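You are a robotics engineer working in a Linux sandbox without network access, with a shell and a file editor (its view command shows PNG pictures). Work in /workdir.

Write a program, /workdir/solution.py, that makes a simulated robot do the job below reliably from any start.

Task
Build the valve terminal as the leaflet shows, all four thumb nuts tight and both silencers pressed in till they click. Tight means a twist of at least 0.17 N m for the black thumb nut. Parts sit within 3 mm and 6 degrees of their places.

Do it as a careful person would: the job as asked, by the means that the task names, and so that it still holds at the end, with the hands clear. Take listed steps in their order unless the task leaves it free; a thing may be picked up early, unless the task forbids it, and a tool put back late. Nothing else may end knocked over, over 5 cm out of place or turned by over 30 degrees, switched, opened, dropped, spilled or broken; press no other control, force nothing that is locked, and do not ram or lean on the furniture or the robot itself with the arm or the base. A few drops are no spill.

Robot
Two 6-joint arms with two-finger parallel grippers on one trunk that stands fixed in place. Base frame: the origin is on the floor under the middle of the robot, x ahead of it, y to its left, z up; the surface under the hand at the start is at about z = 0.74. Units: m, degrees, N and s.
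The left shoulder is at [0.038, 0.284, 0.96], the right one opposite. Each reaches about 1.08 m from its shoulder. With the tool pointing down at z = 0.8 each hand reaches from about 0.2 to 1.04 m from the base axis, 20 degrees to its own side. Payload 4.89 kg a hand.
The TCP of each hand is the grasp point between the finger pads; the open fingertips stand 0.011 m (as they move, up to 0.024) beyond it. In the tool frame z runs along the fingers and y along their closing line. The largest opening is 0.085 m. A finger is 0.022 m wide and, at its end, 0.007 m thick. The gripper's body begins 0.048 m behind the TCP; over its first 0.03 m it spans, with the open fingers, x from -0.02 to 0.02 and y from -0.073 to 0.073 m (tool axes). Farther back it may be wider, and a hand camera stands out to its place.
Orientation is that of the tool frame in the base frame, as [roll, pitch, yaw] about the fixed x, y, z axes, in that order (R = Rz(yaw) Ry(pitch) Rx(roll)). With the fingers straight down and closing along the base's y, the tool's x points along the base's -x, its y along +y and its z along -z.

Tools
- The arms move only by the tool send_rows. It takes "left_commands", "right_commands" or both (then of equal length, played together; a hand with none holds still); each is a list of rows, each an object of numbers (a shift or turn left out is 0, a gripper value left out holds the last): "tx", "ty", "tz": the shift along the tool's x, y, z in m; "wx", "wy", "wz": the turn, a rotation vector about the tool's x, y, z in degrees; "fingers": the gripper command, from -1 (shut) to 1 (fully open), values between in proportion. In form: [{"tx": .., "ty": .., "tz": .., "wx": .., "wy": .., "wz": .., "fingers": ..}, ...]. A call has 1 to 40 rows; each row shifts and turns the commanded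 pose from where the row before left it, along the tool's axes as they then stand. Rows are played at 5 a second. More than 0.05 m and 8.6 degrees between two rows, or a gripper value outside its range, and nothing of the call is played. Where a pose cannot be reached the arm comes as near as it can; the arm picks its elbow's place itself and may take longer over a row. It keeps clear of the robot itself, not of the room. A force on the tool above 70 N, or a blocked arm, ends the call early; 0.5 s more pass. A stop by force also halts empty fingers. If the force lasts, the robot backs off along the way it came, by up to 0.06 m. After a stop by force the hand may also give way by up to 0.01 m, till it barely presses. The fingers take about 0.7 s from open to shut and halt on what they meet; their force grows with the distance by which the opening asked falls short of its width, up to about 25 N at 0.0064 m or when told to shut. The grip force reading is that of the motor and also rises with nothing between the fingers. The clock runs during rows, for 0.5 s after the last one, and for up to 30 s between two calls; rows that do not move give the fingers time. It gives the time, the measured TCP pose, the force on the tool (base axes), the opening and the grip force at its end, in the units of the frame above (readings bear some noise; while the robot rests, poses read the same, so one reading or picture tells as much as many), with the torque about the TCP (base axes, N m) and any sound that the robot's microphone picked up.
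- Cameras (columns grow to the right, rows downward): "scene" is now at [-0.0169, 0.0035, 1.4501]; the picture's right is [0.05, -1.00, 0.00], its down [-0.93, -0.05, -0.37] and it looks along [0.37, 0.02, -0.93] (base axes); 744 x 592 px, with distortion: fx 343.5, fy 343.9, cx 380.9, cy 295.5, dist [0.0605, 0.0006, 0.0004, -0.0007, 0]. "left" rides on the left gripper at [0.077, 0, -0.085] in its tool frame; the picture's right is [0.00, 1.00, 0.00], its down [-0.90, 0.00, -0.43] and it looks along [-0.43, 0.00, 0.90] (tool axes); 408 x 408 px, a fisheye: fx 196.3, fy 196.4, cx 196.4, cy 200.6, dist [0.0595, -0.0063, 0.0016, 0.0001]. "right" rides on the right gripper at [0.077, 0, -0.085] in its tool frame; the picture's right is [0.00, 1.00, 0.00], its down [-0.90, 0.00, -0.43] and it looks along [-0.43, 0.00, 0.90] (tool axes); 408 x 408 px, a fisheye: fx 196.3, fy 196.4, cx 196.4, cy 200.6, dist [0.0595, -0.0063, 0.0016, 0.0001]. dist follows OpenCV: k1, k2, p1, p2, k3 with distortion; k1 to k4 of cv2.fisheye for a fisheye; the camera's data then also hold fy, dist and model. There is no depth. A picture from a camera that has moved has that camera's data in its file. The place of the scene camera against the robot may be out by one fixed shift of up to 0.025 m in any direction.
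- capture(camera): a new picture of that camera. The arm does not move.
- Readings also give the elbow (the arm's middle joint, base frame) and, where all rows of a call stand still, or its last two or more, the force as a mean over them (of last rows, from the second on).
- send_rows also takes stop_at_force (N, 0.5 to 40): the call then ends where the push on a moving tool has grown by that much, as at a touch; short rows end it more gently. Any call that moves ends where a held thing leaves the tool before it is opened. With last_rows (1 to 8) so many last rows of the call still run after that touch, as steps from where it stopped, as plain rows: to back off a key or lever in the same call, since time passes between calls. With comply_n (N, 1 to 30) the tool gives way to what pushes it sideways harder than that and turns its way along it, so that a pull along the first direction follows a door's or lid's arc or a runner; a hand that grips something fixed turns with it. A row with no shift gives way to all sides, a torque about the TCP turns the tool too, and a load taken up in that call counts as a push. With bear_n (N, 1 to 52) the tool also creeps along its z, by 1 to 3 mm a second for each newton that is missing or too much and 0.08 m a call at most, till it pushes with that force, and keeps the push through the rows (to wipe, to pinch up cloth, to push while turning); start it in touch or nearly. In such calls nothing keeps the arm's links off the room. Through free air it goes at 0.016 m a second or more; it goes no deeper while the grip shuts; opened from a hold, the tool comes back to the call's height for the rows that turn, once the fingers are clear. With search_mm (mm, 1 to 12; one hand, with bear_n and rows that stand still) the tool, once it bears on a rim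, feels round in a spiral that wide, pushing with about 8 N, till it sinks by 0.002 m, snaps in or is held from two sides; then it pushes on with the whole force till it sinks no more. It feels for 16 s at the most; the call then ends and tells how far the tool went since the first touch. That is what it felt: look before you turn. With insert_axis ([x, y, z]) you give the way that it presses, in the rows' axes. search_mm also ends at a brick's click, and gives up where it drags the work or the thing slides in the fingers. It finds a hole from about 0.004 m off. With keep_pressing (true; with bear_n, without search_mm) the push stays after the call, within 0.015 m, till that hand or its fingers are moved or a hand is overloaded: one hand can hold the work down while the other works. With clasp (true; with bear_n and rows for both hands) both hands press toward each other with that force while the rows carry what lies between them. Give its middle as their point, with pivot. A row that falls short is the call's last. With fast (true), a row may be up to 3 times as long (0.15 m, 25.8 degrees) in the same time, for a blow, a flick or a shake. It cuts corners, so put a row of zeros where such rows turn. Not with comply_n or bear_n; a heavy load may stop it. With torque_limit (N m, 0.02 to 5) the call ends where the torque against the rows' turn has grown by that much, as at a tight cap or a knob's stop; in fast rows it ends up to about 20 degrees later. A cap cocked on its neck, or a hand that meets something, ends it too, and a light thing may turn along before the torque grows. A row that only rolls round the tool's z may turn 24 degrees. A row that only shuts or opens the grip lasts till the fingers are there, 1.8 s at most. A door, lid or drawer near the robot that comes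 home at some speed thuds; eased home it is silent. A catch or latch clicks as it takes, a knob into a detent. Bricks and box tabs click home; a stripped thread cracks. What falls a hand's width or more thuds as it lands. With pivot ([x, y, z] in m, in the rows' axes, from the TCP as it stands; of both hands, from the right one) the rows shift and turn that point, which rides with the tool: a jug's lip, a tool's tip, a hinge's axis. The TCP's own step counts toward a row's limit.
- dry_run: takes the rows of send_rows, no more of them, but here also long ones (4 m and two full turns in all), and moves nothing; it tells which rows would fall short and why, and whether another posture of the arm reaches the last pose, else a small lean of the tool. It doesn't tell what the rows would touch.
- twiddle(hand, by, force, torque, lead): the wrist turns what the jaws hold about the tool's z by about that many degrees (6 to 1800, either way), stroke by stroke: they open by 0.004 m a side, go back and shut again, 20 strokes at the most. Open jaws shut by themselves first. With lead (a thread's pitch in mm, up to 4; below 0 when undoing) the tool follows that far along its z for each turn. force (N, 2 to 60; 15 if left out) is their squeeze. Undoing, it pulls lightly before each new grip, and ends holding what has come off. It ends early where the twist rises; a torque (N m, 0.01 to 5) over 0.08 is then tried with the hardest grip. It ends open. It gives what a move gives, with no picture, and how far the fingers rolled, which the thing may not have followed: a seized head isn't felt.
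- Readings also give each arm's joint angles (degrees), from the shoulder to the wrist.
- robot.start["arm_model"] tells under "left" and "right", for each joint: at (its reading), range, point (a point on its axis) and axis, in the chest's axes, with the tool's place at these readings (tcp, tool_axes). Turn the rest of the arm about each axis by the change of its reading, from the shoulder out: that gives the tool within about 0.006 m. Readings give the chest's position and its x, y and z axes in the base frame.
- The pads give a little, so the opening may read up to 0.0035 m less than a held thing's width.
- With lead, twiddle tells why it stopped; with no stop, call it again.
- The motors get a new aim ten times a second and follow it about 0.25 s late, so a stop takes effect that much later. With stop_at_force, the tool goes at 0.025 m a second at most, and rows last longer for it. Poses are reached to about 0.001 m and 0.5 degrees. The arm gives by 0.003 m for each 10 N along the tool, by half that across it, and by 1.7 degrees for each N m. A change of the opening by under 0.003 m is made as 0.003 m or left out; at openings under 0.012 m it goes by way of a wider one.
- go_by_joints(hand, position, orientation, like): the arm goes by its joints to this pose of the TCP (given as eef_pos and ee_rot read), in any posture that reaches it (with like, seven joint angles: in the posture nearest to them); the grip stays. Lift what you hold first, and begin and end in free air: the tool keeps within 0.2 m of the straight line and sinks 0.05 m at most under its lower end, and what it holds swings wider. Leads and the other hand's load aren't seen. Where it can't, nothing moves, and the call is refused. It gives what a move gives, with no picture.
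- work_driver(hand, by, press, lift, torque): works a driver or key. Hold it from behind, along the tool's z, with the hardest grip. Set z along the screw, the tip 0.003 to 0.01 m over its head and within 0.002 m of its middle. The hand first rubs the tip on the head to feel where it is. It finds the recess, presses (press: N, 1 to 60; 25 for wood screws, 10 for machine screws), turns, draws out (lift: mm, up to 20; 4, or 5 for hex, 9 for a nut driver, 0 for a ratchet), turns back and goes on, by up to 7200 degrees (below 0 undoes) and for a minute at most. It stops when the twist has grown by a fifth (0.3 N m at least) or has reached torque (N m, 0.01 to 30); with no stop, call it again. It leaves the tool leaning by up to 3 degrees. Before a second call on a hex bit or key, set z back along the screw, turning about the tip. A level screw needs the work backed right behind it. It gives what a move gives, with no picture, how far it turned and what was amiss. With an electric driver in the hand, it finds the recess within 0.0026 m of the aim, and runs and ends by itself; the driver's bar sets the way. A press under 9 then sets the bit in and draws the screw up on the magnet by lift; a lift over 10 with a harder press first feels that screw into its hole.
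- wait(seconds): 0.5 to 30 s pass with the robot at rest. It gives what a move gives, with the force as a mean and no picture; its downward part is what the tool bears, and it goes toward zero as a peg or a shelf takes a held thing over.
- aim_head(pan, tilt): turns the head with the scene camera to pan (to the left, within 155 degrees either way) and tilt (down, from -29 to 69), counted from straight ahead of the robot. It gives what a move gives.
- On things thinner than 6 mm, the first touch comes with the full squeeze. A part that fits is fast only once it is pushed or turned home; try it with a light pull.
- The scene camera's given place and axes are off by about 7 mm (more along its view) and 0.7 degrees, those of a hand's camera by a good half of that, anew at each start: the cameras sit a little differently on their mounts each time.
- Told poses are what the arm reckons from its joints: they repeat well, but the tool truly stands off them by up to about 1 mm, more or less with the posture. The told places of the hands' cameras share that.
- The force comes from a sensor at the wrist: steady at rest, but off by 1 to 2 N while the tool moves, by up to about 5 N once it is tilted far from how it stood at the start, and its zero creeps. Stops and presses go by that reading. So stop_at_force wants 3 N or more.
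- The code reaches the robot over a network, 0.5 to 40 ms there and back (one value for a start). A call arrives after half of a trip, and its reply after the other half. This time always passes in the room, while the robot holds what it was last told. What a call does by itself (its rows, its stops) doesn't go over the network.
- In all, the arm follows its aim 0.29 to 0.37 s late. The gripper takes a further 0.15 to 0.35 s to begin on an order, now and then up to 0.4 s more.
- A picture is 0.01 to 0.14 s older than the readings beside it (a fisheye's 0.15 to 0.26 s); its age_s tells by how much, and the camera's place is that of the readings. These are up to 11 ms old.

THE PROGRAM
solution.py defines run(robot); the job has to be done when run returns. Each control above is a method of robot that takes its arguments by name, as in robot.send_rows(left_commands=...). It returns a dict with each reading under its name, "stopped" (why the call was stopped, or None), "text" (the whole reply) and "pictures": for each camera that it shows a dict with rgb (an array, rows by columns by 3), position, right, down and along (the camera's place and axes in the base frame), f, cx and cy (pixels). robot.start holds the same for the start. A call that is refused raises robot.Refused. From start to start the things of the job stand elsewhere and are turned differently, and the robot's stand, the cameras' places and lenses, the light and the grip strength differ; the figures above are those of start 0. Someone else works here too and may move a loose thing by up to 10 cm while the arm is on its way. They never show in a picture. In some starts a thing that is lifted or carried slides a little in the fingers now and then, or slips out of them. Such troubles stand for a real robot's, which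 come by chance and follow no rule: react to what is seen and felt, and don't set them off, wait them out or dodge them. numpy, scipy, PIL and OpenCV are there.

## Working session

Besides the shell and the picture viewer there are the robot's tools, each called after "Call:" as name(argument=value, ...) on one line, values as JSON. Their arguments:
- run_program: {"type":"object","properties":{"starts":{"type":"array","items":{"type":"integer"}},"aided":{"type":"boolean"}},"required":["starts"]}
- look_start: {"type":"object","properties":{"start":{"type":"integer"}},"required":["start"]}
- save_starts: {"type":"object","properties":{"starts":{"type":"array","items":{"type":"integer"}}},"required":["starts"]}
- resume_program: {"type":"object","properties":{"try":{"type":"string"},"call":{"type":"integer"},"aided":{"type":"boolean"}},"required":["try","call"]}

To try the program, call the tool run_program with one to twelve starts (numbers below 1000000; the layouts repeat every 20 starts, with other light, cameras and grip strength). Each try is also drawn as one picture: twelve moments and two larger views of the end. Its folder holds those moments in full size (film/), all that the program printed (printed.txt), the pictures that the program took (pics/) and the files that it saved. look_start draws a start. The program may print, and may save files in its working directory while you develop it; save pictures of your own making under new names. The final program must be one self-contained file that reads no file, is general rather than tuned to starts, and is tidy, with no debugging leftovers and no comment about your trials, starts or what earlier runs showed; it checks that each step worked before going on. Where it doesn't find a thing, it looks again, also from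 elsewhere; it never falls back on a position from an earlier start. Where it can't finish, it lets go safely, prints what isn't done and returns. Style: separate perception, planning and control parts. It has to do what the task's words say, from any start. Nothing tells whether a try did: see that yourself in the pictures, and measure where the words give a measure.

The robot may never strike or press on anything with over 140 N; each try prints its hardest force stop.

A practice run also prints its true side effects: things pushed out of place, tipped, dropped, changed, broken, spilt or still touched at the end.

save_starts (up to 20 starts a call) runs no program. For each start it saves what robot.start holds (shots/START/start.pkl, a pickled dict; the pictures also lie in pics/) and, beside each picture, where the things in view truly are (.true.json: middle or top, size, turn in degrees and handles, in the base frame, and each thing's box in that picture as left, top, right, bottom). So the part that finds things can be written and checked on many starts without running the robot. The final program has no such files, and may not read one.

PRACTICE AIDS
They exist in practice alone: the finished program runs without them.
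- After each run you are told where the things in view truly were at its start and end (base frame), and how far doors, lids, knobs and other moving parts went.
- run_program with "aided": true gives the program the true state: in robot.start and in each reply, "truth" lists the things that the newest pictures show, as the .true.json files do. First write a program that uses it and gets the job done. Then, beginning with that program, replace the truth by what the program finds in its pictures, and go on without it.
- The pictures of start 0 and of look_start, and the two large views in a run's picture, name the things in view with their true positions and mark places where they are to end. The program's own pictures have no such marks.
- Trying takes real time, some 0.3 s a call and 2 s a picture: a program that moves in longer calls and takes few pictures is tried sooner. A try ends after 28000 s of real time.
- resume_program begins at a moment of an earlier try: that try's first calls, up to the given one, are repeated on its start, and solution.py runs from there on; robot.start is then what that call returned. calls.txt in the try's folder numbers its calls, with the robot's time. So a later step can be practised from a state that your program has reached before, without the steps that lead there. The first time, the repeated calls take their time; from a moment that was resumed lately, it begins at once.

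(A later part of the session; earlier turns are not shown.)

View /workdir/tmp/m0.png

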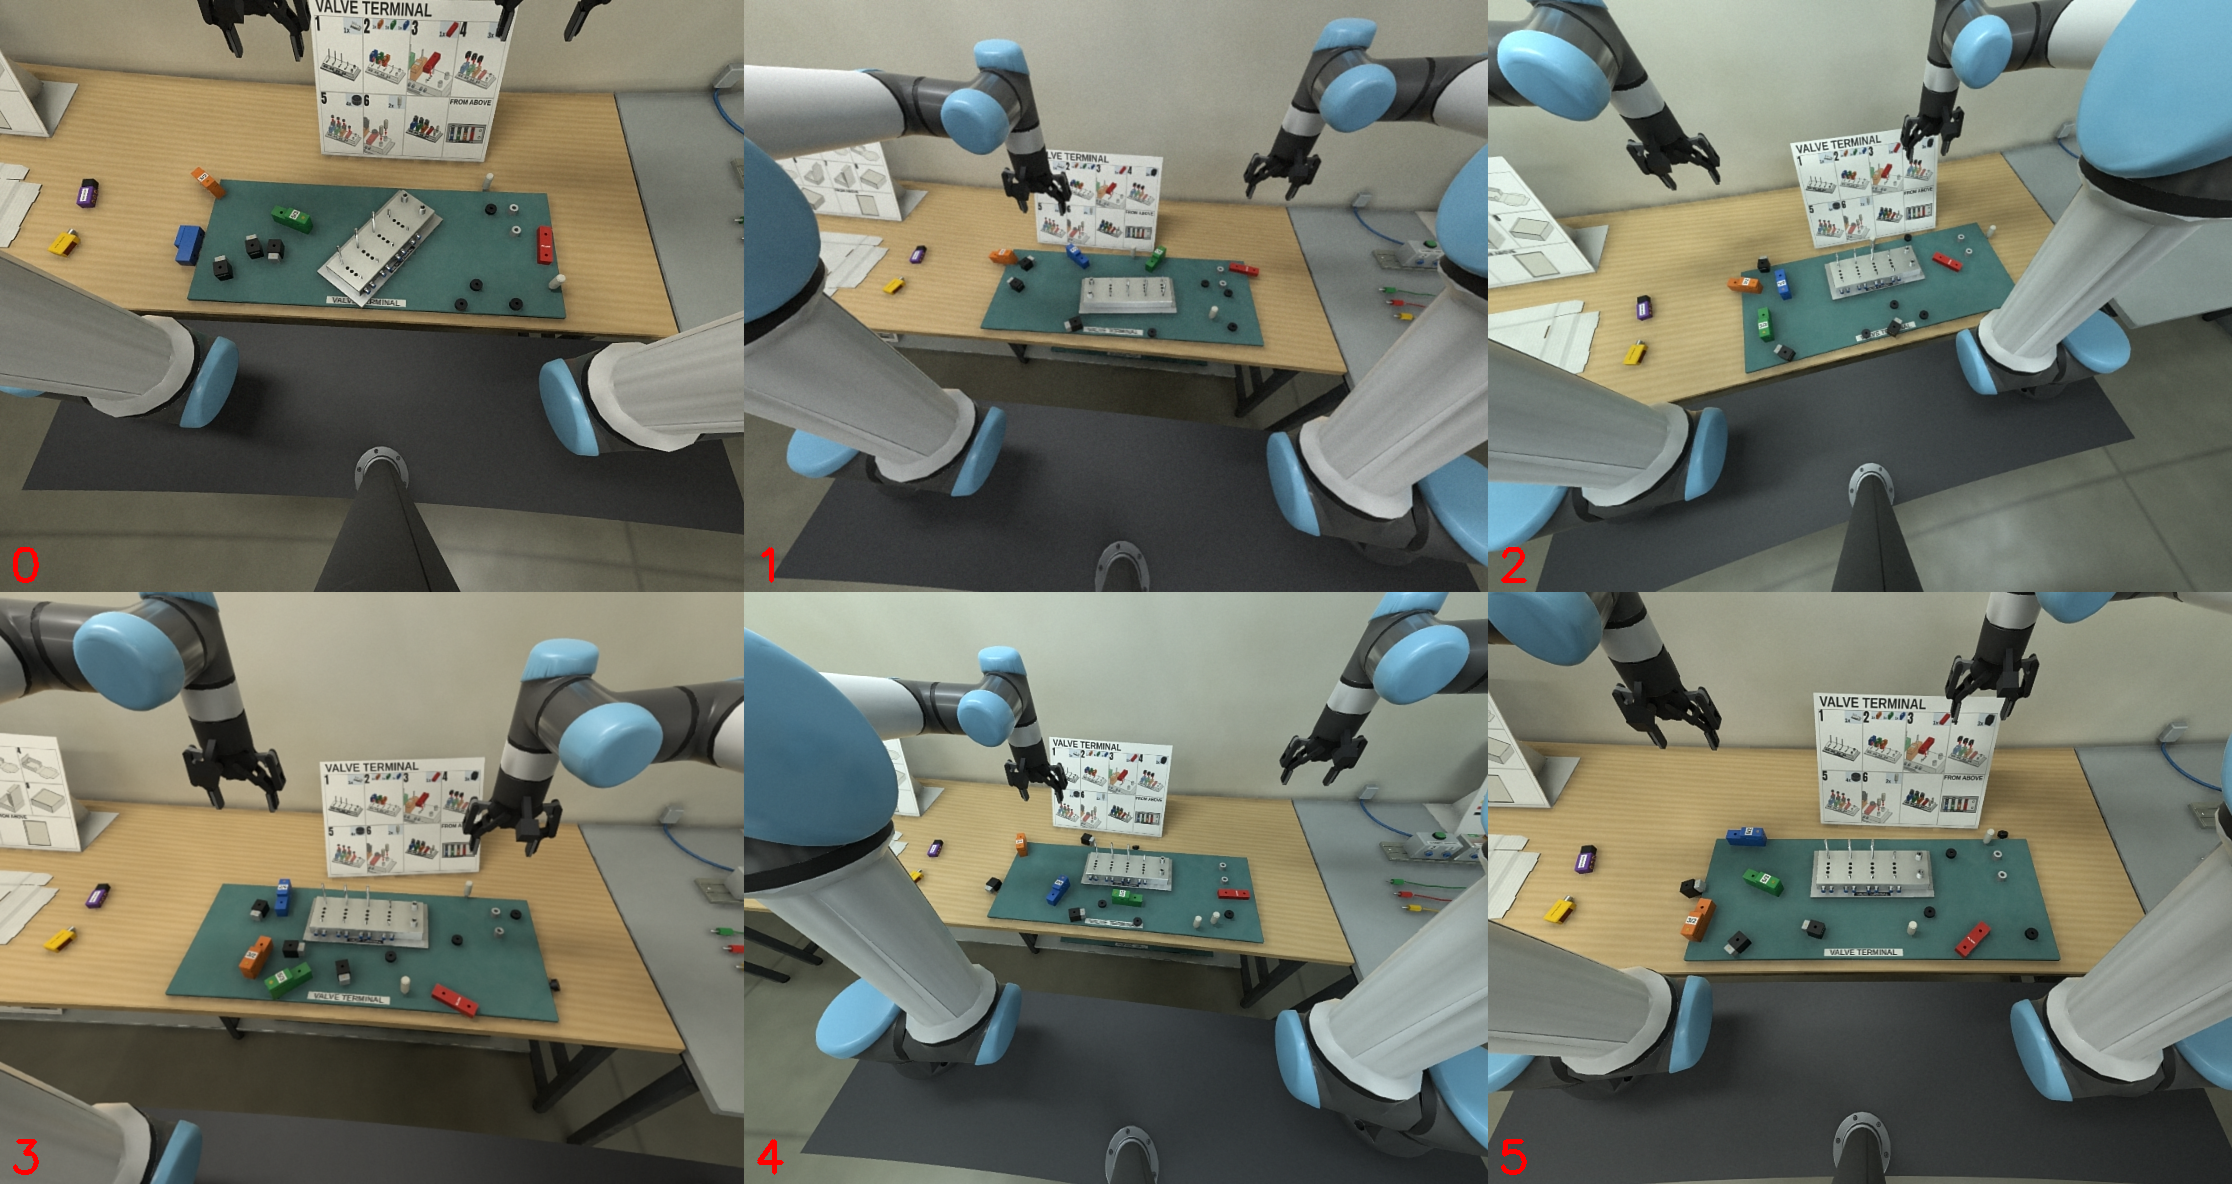

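Call:
look_start(start=6)

```text
t: 0.0
left_eef_pos: [0.5766, 0.2634, 1.0931]
left_ee_rot: [180.0, 0.0, 180.0]
left_force: [0.0, 0.0, 0.0]
left_torque: [0.0, 0.0, 0.0]
left_width: 0.0851
left_grasp_force: 0.1
left_joint angles: [2.5, 4.6, 0.0, 92.5, 97.1, 90.0, 2.5]
left_elbow: [0.0941, 0.4122, 1.3842]
right_eef_pos: [0.5421, -0.143, 1.0684]
right_ee_rot: [-180.0, 0.0, -180.0]
right_force: [0.0, 0.0, 0.0]
right_torque: [0.0, 0.0, 0.0]
right_width: 0.0851
right_grasp_force: 0.0
right_joint angles: [15.9, 7.3, 0.0, 93.1, 100.5, 90.0, 15.9]
right_elbow: [0.1102, -0.398, 1.3819]
chest position: [0.0, 0.0001, 0.9599]
chest axes: [[1.0, 0.0, 0.0], [0.0, 1.0, 0.0], [0.0, 0.0, 1.0]]
head pan, tilt: [0.8, 58.6]
pictures: runs/002_start6/pics/000_scene.png, runs/002_start6/pics/000_right.png, runs/002_start6/pics/000_left.png
```

View /workdir/tmp/m6.png

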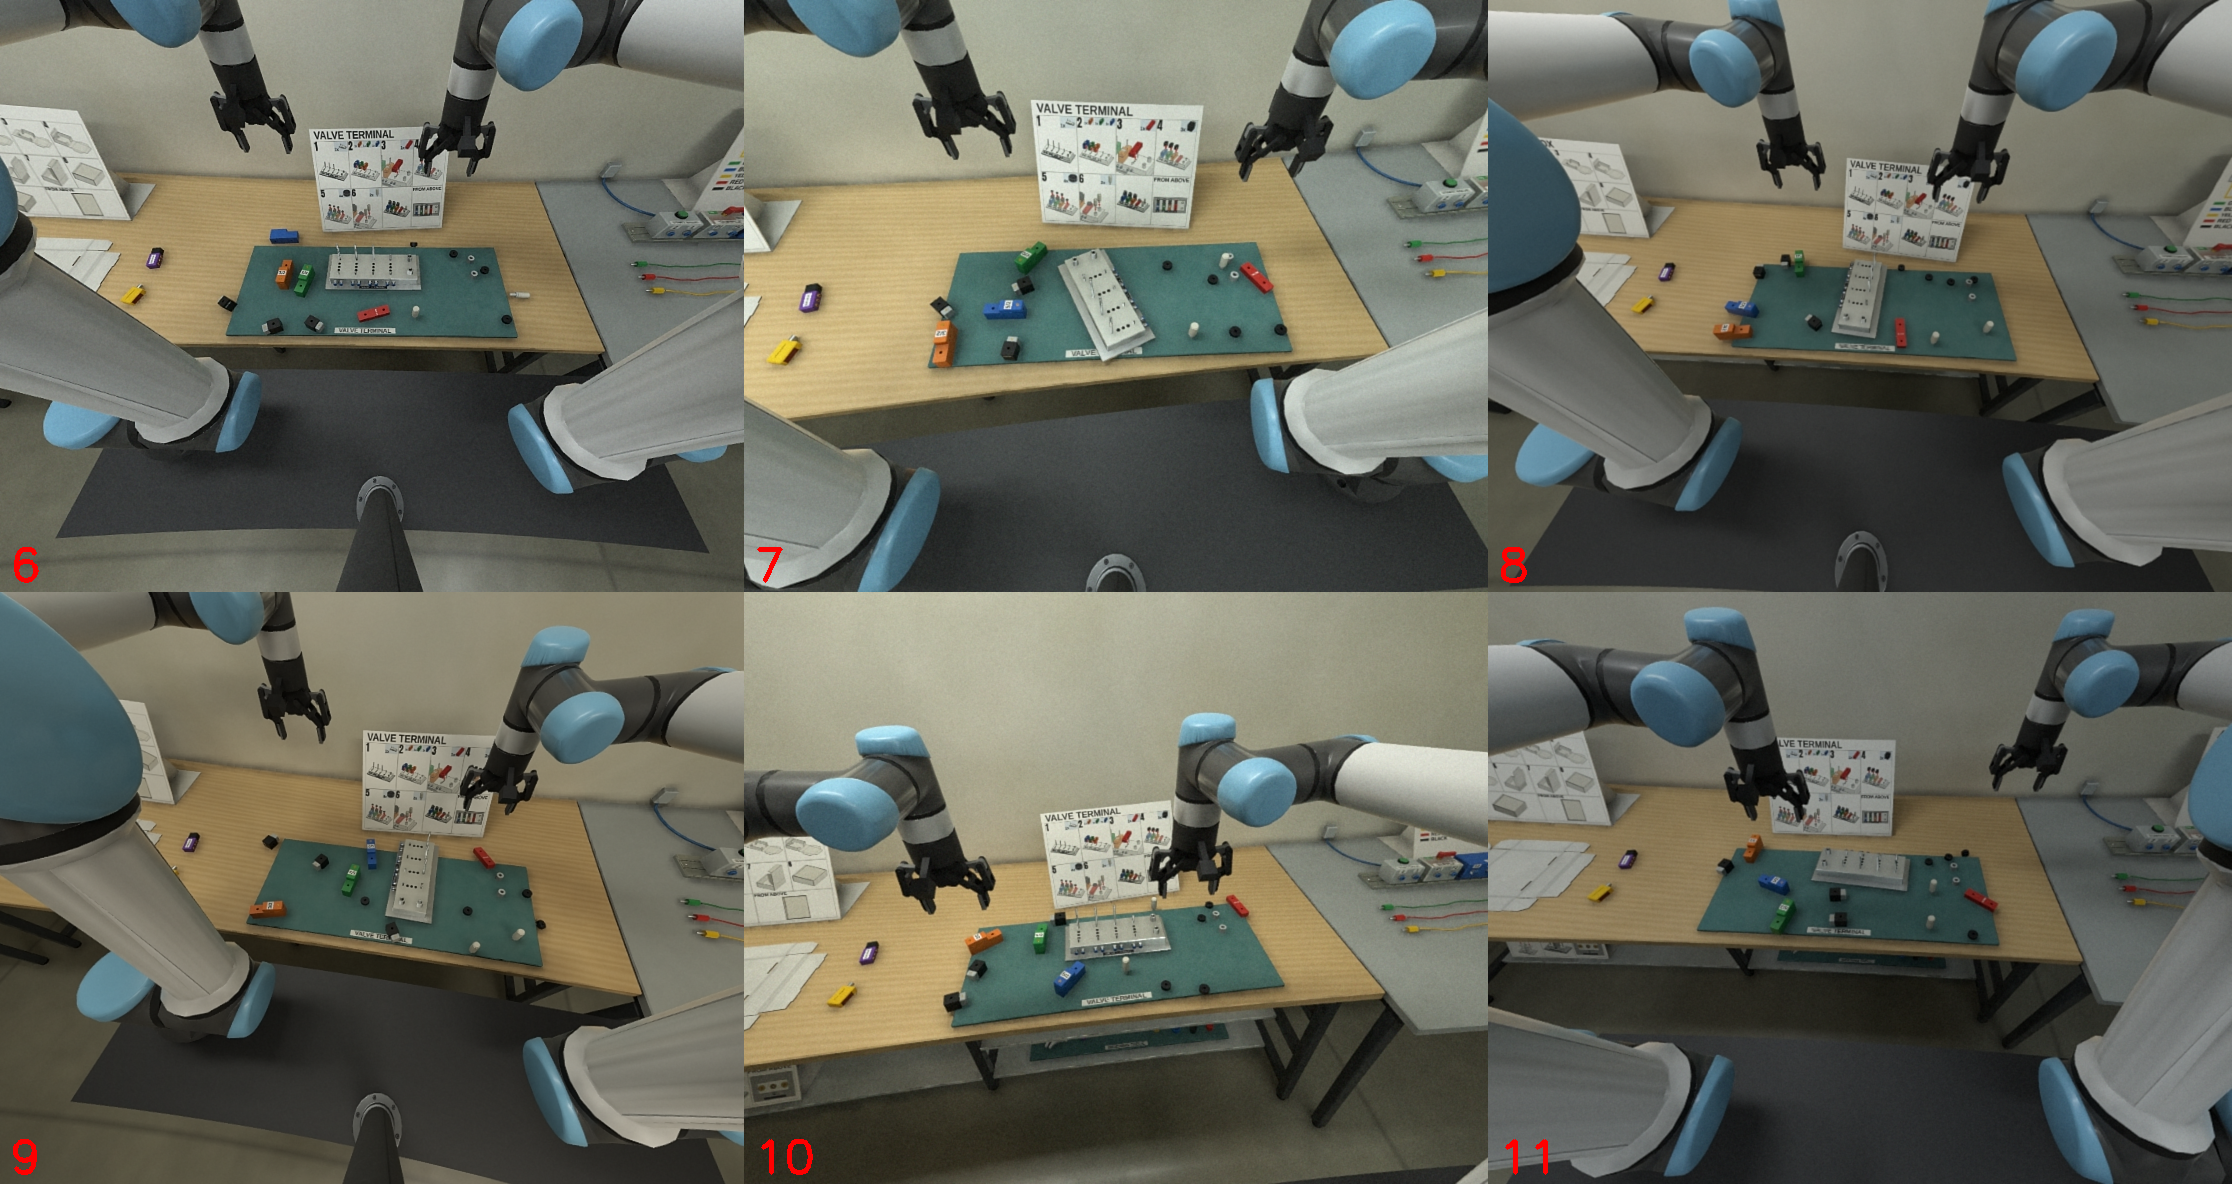

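```bash
mkdir -p /workdir/dev && cd /workdir/dev && cat > base0.py <<'EOF'
import numpy as np, cv2, pickle, os, time
from scipy.spatial.transform import Rotation as Rot

def rpy2R(rpy): return Rot.from_euler('xyz', rpy, degrees=True).as_matrix()
def Rz(a): return Rot.from_euler('z', a, degrees=True).as_matrix()
def Ry(a): return Rot.from_euler('y', a, degrees=True).as_matrix()
def Rx(a): return Rot.from_euler('x', a, degrees=True).as_matrix()
DOWN = np.diag([-1.0, 1.0, -1.0])
CAM_P = np.array([0.077, 0, -0.085])
CAM_A = np.array([-0.431, 0, 0.902])

class Bot:
    def __init__(s, robot):
        s.r = robot; s.last = robot.start; s.shots = []
    def pose(s, h):
        return np.array(s.last[h+'_eef_pos']), rpy2R(s.last[h+'_ee_rot'])
    def rows(s, p0, R0, p1, R1, step=0.045, turn=8.0, n=None):
        rv = Rot.from_matrix(R0.T@R1).as_rotvec(degrees=True)
        n = n or max(1, int(np.ceil(max(np.linalg.norm(p1-p0)/step, np.linalg.norm(rv)/turn))))
        out=[]; R=R0
        for i in range(n):
            d = R.T@((p1-p0)/n)
            out.append(dict(tx=d[0],ty=d[1],tz=d[2],wx=rv[0]/n,wy=rv[1]/n,wz=rv[2]/n))
            R = R@Rot.from_rotvec(rv/n,degrees=True).as_matrix()
        return [{k:float(v) for k,v in r.items()} for r in out]
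    def send(s, h, rows, **kw):
        s.last = s.r.send_rows(**{h+'_commands':rows}, **kw); return s.last
    def move(s, h, p, R=None, step=0.045, turn=8.0, fingers=None, **kw):
        p0,R0 = s.pose(h)
        if R is None: R=R0
        rows = s.rows(p0,R0,np.array(p,float),R,step,turn)
        if fingers is not None: rows[0]['fingers']=fingers
        for i in range(0,len(rows),40):
            r = s.send(h, rows[i:i+40], **kw)
            if r['stopped']: print('STOP', r['stopped']); break
        p1,R1 = s.pose(h)
        print('move',h,np.round(p,4),'err',np.round((p1-p)*1000,1),np.round(Rot.from_matrix(R.T@R1).as_rotvec(degrees=True),2),'t',r['t'], 'F', r[h+'_force'], 'w', r[h+'_width'], 'j', r[h+'_joint angles'])
        return r
    def snap(s, cam, tag=''):
        r = s.r.capture(camera=cam)
        d = dict(r['pictures'][cam]); d['tag']=tag; d['cam']=cam; d['truth']=r.get('truth')
        d['read']={k:v for k,v in r.items() if k not in('pictures','truth')}
        s.shots.append(d); return d
    def save(s, name='shots.pkl'):
        pickle.dump(s.shots, open(name,'wb'))
    def look(s, h, target, dist, yaw=0, pitch=0, tag=''):
        R = Rz(yaw)@Ry(pitch)@DOWN
        p = np.array(target) - R@(CAM_P+CAM_A*dist)
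        s.move(h,p,R); return s.snap(h,tag)
EOF
cat > ex1.py <<'EOF'
def run(robot):
    print(os.getcwd(), os.listdir('.'))
    b = Bot(robot)
    T = robot.start['truth']
    print(T)
    if isinstance(T,dict): T=T['things']
    get=lambda n:[t for t in T if t['name']==n]
    L = np.array(get('valve terminal leaflet')[0]['centre'])
    M = np.array(get('valve manifold')[0]['centre'])
    r=b.move('right',[0.45,-0.45,1.1],DOWN)
    print(r['text']); print(list(r.keys()), list(r['pictures'].keys()))
    b.look('left', L+[-0.05,0,0], 0.30, 0, -45,'leaf')
    print(b.shots[-1]['read']['text'])
    for dz,dx in ((0.05,-0.03),(-0.06,-0.07)):
        for dy in (0.15,0.05,-0.05,-0.15):
            b.look('left', L+[dx,dy,dz], 0.15, 0, -35,'leaf')
    b.move('left',[0.4,0.05,1.0],DOWN)
    b.look('left', M*[1,1,0]+[0,0,0.79], 0.25, 0, 0,'man')
    b.look('left', M*[1,1,0]+[0,0,0.79], 0.25, 0, 25.5,'man')
    for dy in (0.08,0,-0.08):
        b.look('left', M*[1,1,0]+[0,dy,0.79], 0.19, 0, 0,'man')
        b.look('left', M*[1,1,0]+[0,dy,0.79], 0.19, 0, 25.5,'man')
    b.save()
EOF
cat base0.py ex1.py > ../solution.py
```

```text
(no output)
```

Call:
run_program(starts=[5], aided=true)

```text
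start 5: the program ran to its end; ended at 32 s after 36 calls; force stops 0; side effects: none; picture: runs/003_start5/film.png
truly, at the start (base frame, m): valve manifold middle [0.433, -0.02, 0.806], turned -90.0 degrees; blue valve middle [0.532, 0.296, 0.774], turned -2.0 degrees; solenoid coil middle [0.251, 0.268, 0.767], turned 50.0 degrees; green valve middle [0.402, 0.236, 0.774], turned -25.0 degrees; solenoid coil middle [0.286, 0.111, 0.767], turned -18.0 degrees; orange valve middle [0.308, 0.358, 0.774], turned -99.0 degrees; solenoid coil middle [0.391, 0.394, 0.763], turned -172.0 degrees; red blanking plate middle [0.264, -0.238, 0.76], turned -136.0 degrees; black thumb nut middle [0.277, -0.367, 0.759], turned -152.0 degrees; black thumb nut middle [0.49, -0.218, 0.759], turned -17.0 degrees; black thumb nut middle [0.556, -0.362, 0.75], turned 121.0 degrees; black thumb nut middle [0.328, -0.15, 0.759], turned 0.0 degrees; white silencer middle [0.279, -0.104, 0.779], turned -164.0 degrees; white silencer middle [0.524, -0.309, 0.779], turned 52.0 degrees; valve terminal leaflet middle [0.686, -0.097, 0.873], turned -92.0 degrees; valve terminal board middle [0.383, -0.02, 0.755], turned -90.0 degrees
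truly, at the end (base frame, m): valve manifold middle [0.433, -0.02, 0.806], turned -90.0 degrees; blue valve middle [0.532, 0.296, 0.774], turned -2.0 degrees; solenoid coil middle [0.251, 0.268, 0.767], turned 50.0 degrees; green valve middle [0.402, 0.236, 0.774], turned -25.0 degrees; solenoid coil middle [0.286, 0.111, 0.767], turned -18.0 degrees; orange valve middle [0.308, 0.358, 0.774], turned -99.0 degrees; solenoid coil middle [0.391, 0.394, 0.763], turned -172.0 degrees; red blanking plate middle [0.264, -0.238, 0.76], turned -136.0 degrees; black thumb nut middle [0.277, -0.367, 0.759], turned -152.0 degrees; black thumb nut middle [0.49, -0.218, 0.759], turned -17.0 degrees; black thumb nut middle [0.556, -0.362, 0.75], turned 121.0 degrees; black thumb nut middle [0.328, -0.15, 0.759], turned 0.0 degrees; white silencer middle [0.279, -0.104, 0.779], turned -164.0 degrees; white silencer middle [0.524, -0.309, 0.779], turned 52.0 degrees; valve terminal board middle [0.383, -0.02, 0.755], turned -90.0 degrees; valve terminal leaflet middle [0.686, -0.097, 0.873], turned -92.0 degrees
, 0.0, 105.2, 159.6, 104.4, 21.9]
move left [ 0.6373 -0.047   0.9713] err [-0.4 -0.9 -0.2] [ 0.1 -0.   0. ] t 8.3 F [0.4, -0.5, -1.0] w 0.0853 j [34.8, 29.5, 0.0, 93.0, 152.4, 109.1, 29.6]
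move left [ 0.6373 -0.147   0.9713] err [ 0.3 -0.2  0. ] [-0.2 -0.   0. ] t 9.6 F [0.7, -0.4, -1.0] w 0.0853 j [41.5, 38.3, 0.0, 77.5, 143.3, 112.5, 36.0]
move left [ 0.6373 -0.247   0.9713] err [-1.   0.7  0.1] [-0.2  0.1  0. ] t 10.9 F [0.3, -0.4, -1.1] w 0.0853 j [47.0, 48.9, 0.0, 57.7, 132.0, 114.9, 41.4]
move left [0.5973 0.053  0.8613] err [ 2.1 -0.7 -1.2] [ 0.5 -0.2  0. ] t 13.3 F [0.4, -0.4, -1.1] w 0.0853 j [28.1, 30.5, 0.0, 114.6, 177.3, 105.3, 23.5]
move left [ 0.5973 -0.047   0.8613] err [-0.5  0.5 -0.8] [-0.23 -0.    0.25] t 14.6 F [0.3, -0.2, -0.6] w 0.0853 j [37.0, 36.2, 0.0, 102.1, 167.3, 110.4, 31.6]
move left [ 0.5973 -0.147   0.8613] err [ 0.5 -1.  -0.3] [-0.11  0.2  -0.16] t 15.9 F [0.6, -0.4, -0.9] w 0.0853 j [43.8, 43.5, 0.0, 86.7, 156.8, 113.3, 38.3]
move left [ 0.5973 -0.247   0.8613] err [0.3 0.9 0.6] [-0.11  0.2  -0.16] t 17.2 F [0.4, -0.3, -0.8] w 0.0853 j [49.1, 52.5, 0.0, 68.2, 145.0, 115.7, 43.7]
move left [0.4  0.05 1.  ] err [-0.1  0.4 -2.4] [ 0.4 -0.7  0.1] t 19.8 F [0.3, 0.1, 0.0] w 0.0853 j [32.0, 2.3, 0.0, 109.6, 112.6, 90.1, 31.8]
move left [ 0.4022 -0.02    0.9305] err [-0.6  0.6 -0.4] [-0.4  0.5  0.1] t 21.1 F [0.3, -0.1, 0.0] w 0.0853 j [38.2, 14.3, 0.0, 106.2, 119.8, 90.0, 38.1]
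move left [ 0.4657 -0.02    0.9301] err [0.2 0.1 0.5] [ 0.13 -0.4   0.36] t 22.6 F [-0.2, -0.3, 0.9] w 0.0853 j [29.3, 28.4, 0.0, 83.5, 89.7, 77.9, 26.6]
move left [0.4281 0.06   0.8764] err [-0.5  0.1  0.7] [-0.2  0.3 -0.2] t 24.1 F [0.3, -0.2, 0.0] w 0.0853 j [29.3, 13.5, 0.0, 116.8, 129.9, 90.0, 29.5]
move left [0.4658 0.06   0.8701] err [-0.4  0.3 -0.1] [ 0.2 -0.   0. ] t 25.8 F [-0.4, -0.8, 0.6] w 0.0853 j [22.7, 26.2, 0.0, 96.7, 99.2, 80.3, 20.7]
move left [ 0.4281 -0.02    0.8764] err [ 0.4 -0.1  0.1] [-0. -0.  0.] t 27.4 F [0.3, 0.2, 0.2] w 0.0853 j [36.6, 20.4, 0.0, 107.3, 127.7, 90.0, 36.5]
move left [ 0.4658 -0.02    0.8701] err [-0.1 -0.3 -0.9] [-0.19 -0.1   0.18] t 28.9 F [0.0, -0.3, 1.0] w 0.0853 j [29.4, 32.2, 0.0, 87.3, 97.0, 78.0, 26.8]
move left [ 0.4281 -0.1     0.8764] err [ 0.1 -0.4  0.8] [ 0.   0.2 -0.3] t 30.4 F [0.1, 0.0, -0.1] w 0.0853 j [42.5, 27.7, 0.0, 95.9, 123.4, 89.9, 42.8]
move left [ 0.4658 -0.1     0.8701] err [-0.3 -0.1  0. ] [ 0.3 -0.2  0. ] t 32.0 F [-0.5, -0.5, 1.2] w 0.0853 j [34.9, 38.7, 0.0, 76.4, 94.1, 75.5, 32.3]
```

```bash
cd /workdir/runs/003_start5; ls -R . | head -70; head -c 6000 printed.txt | cut -c1-600; head -20 calls.txt | cut -c1-250
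```

```text
.:
calls.txt
film
film.png
pics
printed.txt
shots.pkl
solution.py

./film:
00_0s.png
01_7s.png
02_7s.png
03_13s.png
04_13s.png
05_20s.png
06_20s.png
07_26s.png
08_26s.png
09_32s.png
10_32s.png
11_32s.png

./pics:
000_left.json
000_left.png
000_right.json
000_right.png
000_scene.json
000_scene.png
003_left.json
003_left.png
006_left.json
006_left.png
008_left.json
008_left.png
010_left.json
010_left.png
012_left.json
012_left.png
015_left.json
015_left.png
017_left.json
017_left.png
019_left.json
019_left.png
021_left.json
021_left.png
025_left.json
025_left.png
027_left.json
027_left.png
029_left.json
029_left.png
032_left.json
032_left.png
034_left.json
034_left.png
036_left.json
036_left.png
038_left.json
038_left.png
041_left.json
041_left.png
/workdir/runs/003_start5 ['.link', 'solution.py', 'printed.txt', 'pics']
[{'name': 'valve manifold', 'centre': [0.433, -0.02, 0.806], 'size': [0.29, 0.132, 0.109], 'yaw': -90.0, 'tilt': 0, 'foot_top_z': [0.752, 0.861]}, {'name': 'blue valve', 'centre': [0.532, 0.296, 0.774], 'size': [0.026, 0.09, 0.044], 'yaw': -2.0, 'tilt': 0, 'foot_top_z': [0.752, 0.796]}, {'name': 'solenoid coil', 'centre': [0.251, 0.268, 0.767], 'size': [0.028, 0.046, 0.03], 'yaw': 50.0, 'tilt': 0, 'foot_top_z': [0.752, 0.782]}, {'name': 'green valve', 'centre': [0.402, 0.236, 0.774], 'size': [0.026, 0.09, 0.044], 'yaw': -25.0, 'tilt': 0, 'foot_top_z': [0.752, 0.796]}, {'name': 'solenoid coil',
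move right [ 0.45 -0.45  1.1 ] err [-0.6  1.  -0.6] [-0.1 -0.3 -0. ] t 2.1 F [-0.1, -0.1, 0.1] w 0.0853 j [-24.5, -17.2, 0.0, 110.8, 93.8, 89.8, -24.5]
t: 2.1
left_eef_pos: [0.5443, 0.3206, 1.0362]
left_ee_rot: [-180.0, 0.0, -180.0]
left_force: [0.0, -0.3, 0.3]
left_torque: [0.04, 0.0, 0.0]
left_width: 0.0853
left_grasp_force: 0.1
left_joint angles: [-4.2, -0.2, 0.0, 106.0, 105.8, 90.0, -4.2]
left_elbow: [0.0589, 0.4129, 1.3851]
right_eef_pos: [0.4494, -0.449, 1.0994]
right_ee_rot: [179.9, 0.3, -180.0]
right_force: [-0.1, -0.1, 0.1]
right_torque: [0.02, 0.01, 0.0]
right_width: 0.0853
right_grasp_force: 0.1
right_joint angles: [-24.5, -17.2, 0.0, 110.8, 93.8, 89.8, -24.5]
right_elbow: [-0.0509, -0.362, 1.3663]
right joints allow a turn about the tool's z of: [200.0, -150.0]
chest position: [-0.0002, 0.0001, 0.96]
chest axes: [[1.0, -0.0001, 0.0], [0.0001, 1.0, 0.0], [0.0, 0.0, 1.0]]
head pan, tilt: [0.3, 60.9]
['stopped', 'text', 't', 'left_eef_pos', 'left_ee_rot', 'left_force', 'left_torque', 'left_width', 'left_grasp_force', 'left_joint angles', 'left_elbow', 'right_eef_pos', 'right_ee_rot', 'right_force', 'right_torque', 'right_width', 'right_grasp_force', 'right_joint angles', 'right_elbow', "right joints allow a turn about the tool's z of", 'chest position', 'chest axes', 'head pan, tilt', 'truth', 'pictures'] []
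move left [ 0.4678 -0.097   0.9673] err [-0.7  0.   0.5] [-0.3  0.1  0. ] t 4.8 F [0.7, -0.5, -1.1] w 0.0853 j [51.9, 24.3, 0.0, 107.3, 162.9, 123.9, 42.2]
taken
move left [0.6373 0.053  0.9713] err [ 1.3 -0.2 -0.7] [ 0.3 -0.   0. ] t 6.8 F [0.5, -0.4, -0.9] w 0.0853 j [26.2, 22.2, 0.0, 105.2, 159.6, 104.4, 21.9]
move left [ 0.6373 -0.047   0.9713] err [-0.4 -0.9 -0.2] [ 0.1 -0.   0. ] t 8.3 F [0.4, -0.5, -1.0] w 0.0853 j [34.8, 29.5, 0.0, 93.0, 152.4, 109.1, 29.6]
move left [ 0.6373 -0.147   0.9713] err [ 0.3 -0.2  0. ] [-0.2 -0.   0. ] t 9.6 F [0.7, -0.4, -1.0] w 0.0853 j [41.5, 38.3, 0.0, 77.5, 143.3, 112.5, 36.0]
move left [ 0.6373 -0.247   0.9713] err [-1.   0.7  0.1] [-0.2  0.1  0. ] t 10.9 F [0.3, -0.4, -1.1] w 0.0853 j [47.0, 48.9, 0.0, 57.7, 132.0, 114.9, 41.4]
move left [0.5973 0.053  0.8613] err [ 2.1 -0.7 -1.2] [ 0.5 -0.2  0. ] t 13.3 F [0.4, -0.4, -1.1] w 0.0853 j [28.1, 30.5, 0.0, 114.6, 177.3, 105.3, 23.5]
move left [ 0.5973 -0.047   0.8613] err [-0.5  0.5 -0.8] [-0.23 -0.    0.25] t 14.6 F [0.3, -0.2, -0.6] w 0.0853 j [37.0, 36.2, 0.0, 102.1, 167.3, 110.4, 31.6]
move left [ 0.5973 -0.147   0.8613] err [ 0.5 -1.  -0.3] [-0.11  0.2  -0.16] t 15.9 F [0.6, -0.4, -0.9] w 0.0853 j [43.8, 43.5, 0.0, 86.7, 156.8, 113.3, 38.3]
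move left [ 0.5973 -0.247   0.8613] err [0.3 0.9 0.6] [-0.11  0.2  -0.16] t 17.2 F [0.4, -0.3, -0.8] w 0.0853 j [49.1, 52.5, 0.0, 68.2, 145.0, 115.7, 43.7]
move left [0.4  0.05 1.  ] err [-0.1  0.4 -2.4] [ 0.4 -0.7  0.1] t 19.8 F [0.3, 0.1, 0.0] w 0.0853 j [32.0, 2.3, 0.0, 109.6, 112.6, 90.1, 31.8]
move left [ 0.4022 -0.02    0.9305] err [-0.6  0.6 -0.4] [-0.4  0.5  0.1] t 21.1 F [0.3, -0.1, 0.0] w 0.0853 j [38.2, 14.3, 0.0, 106.2, 119.8, 90.0, 38.1]
move left [ 0.4657 -0.02    0.9301] err [0.2 0.1 0.5] [ 0.13 -0.4   0.36] t 22.6 F [-0.2, -0.3, 0.9] w 0.0853 j [29.3, 28.4, 0.0, 83.5, 89.7, 77.9, 26.6]
move left [0.4281 0.06   0.8764] err [-0.5  0.1  0.7] [-0.2  0.3 -0.2] t 24.1 F [0.3, -0.2, 0.0] w 0.0853 j [29.3, 13.5, 0.0, 116.8, 129.9, 90.0, 29.5]
move left [0.4658 0.06   0.8701] err [-0.4  0.3 -0.1] [ 0.2 -0.   0. ] t 25.8 F [-0.4, -0.8, 0.6] w 0.0853 j [22.7, 26.2, 0.0, 96.7, 99.2, 80.3, 20.7]
move left [ 0.4281 -0.02    0.8764] err [ 0.4 -0.1  0.1] [-0. -0.  0.] 
1 2.1 s send_rows
2 4.8 s send_rows
3 4.8 s capture
4 6.8 s send_rows
5 6.8 s capture
6 8.3 s send_rows
7 8.3 s capture
8 9.6 s send_rows
9 9.6 s capture
10 10.9 s send_rows
11 10.9 s capture
12 13.3 s send_rows
13 13.3 s capture
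14 14.6 s send_rows
15 14.6 s capture
16 15.9 s send_rows
17 15.9 s capture
18 17.2 s send_rows
19 17.3 s capture
20 19.8 s send_rows
```

```bash
cd /workdir/dev; cat > viz.py <<'EOF'
import numpy as np, cv2, pickle
from PIL import Image
def undist(d, size=700, f=500, R=None):
    # perspective view, rolled 180 deg so that up is up
    u,v=np.meshgrid(np.arange(size)-size/2,np.arange(size)-size/2)
    ray=np.stack([-u,-v,np.full_like(u,f)],-1).astype(float)
    r=np.hypot(ray[...,0],ray[...,1])+1e-9; th=np.arctan2(r,ray[...,2]); k=d['dist']
    td=th*(1+k[0]*th**2+k[1]*th**4+k[2]*th**6+k[3]*th**8)
    mx=d['f']*td*ray[...,0]/r+d['cx']; my=d['fy']*td*ray[...,1]/r+d['cy']
    return cv2.remap(d['rgb'],mx.astype('f4'),my.astype('f4'),cv2.INTER_CUBIC)
def grid(ims, n, path):
    ims=list(ims)
    h=max(i.shape[0] for i in ims); w=max(i.shape[1] for i in ims)
    ims=[np.pad(i if i.ndim==3 else np.dstack([i]*3),((0,h-i.shape[0]),(0,w-i.shape[1]),(0,0))) for i in ims]
    while len(ims)%n: ims.append(np.zeros_like(ims[0]))
    Image.fromarray(np.vstack([np.hstack(ims[i:i+n]) for i in range(0,len(ims),n)]).astype('u1')).save(path)
EOF
python3 -c "
from viz import *
S=pickle.load(open('../runs/003_start5/shots.pkl','rb'))
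grid([undist(s,520,520) for s in S[1:9]],4,'../tmp/a.png')
grid([undist(s,700,560) for s in S[11:17]],3,'../tmp/b.png')
"
```

```text
(no output)
```

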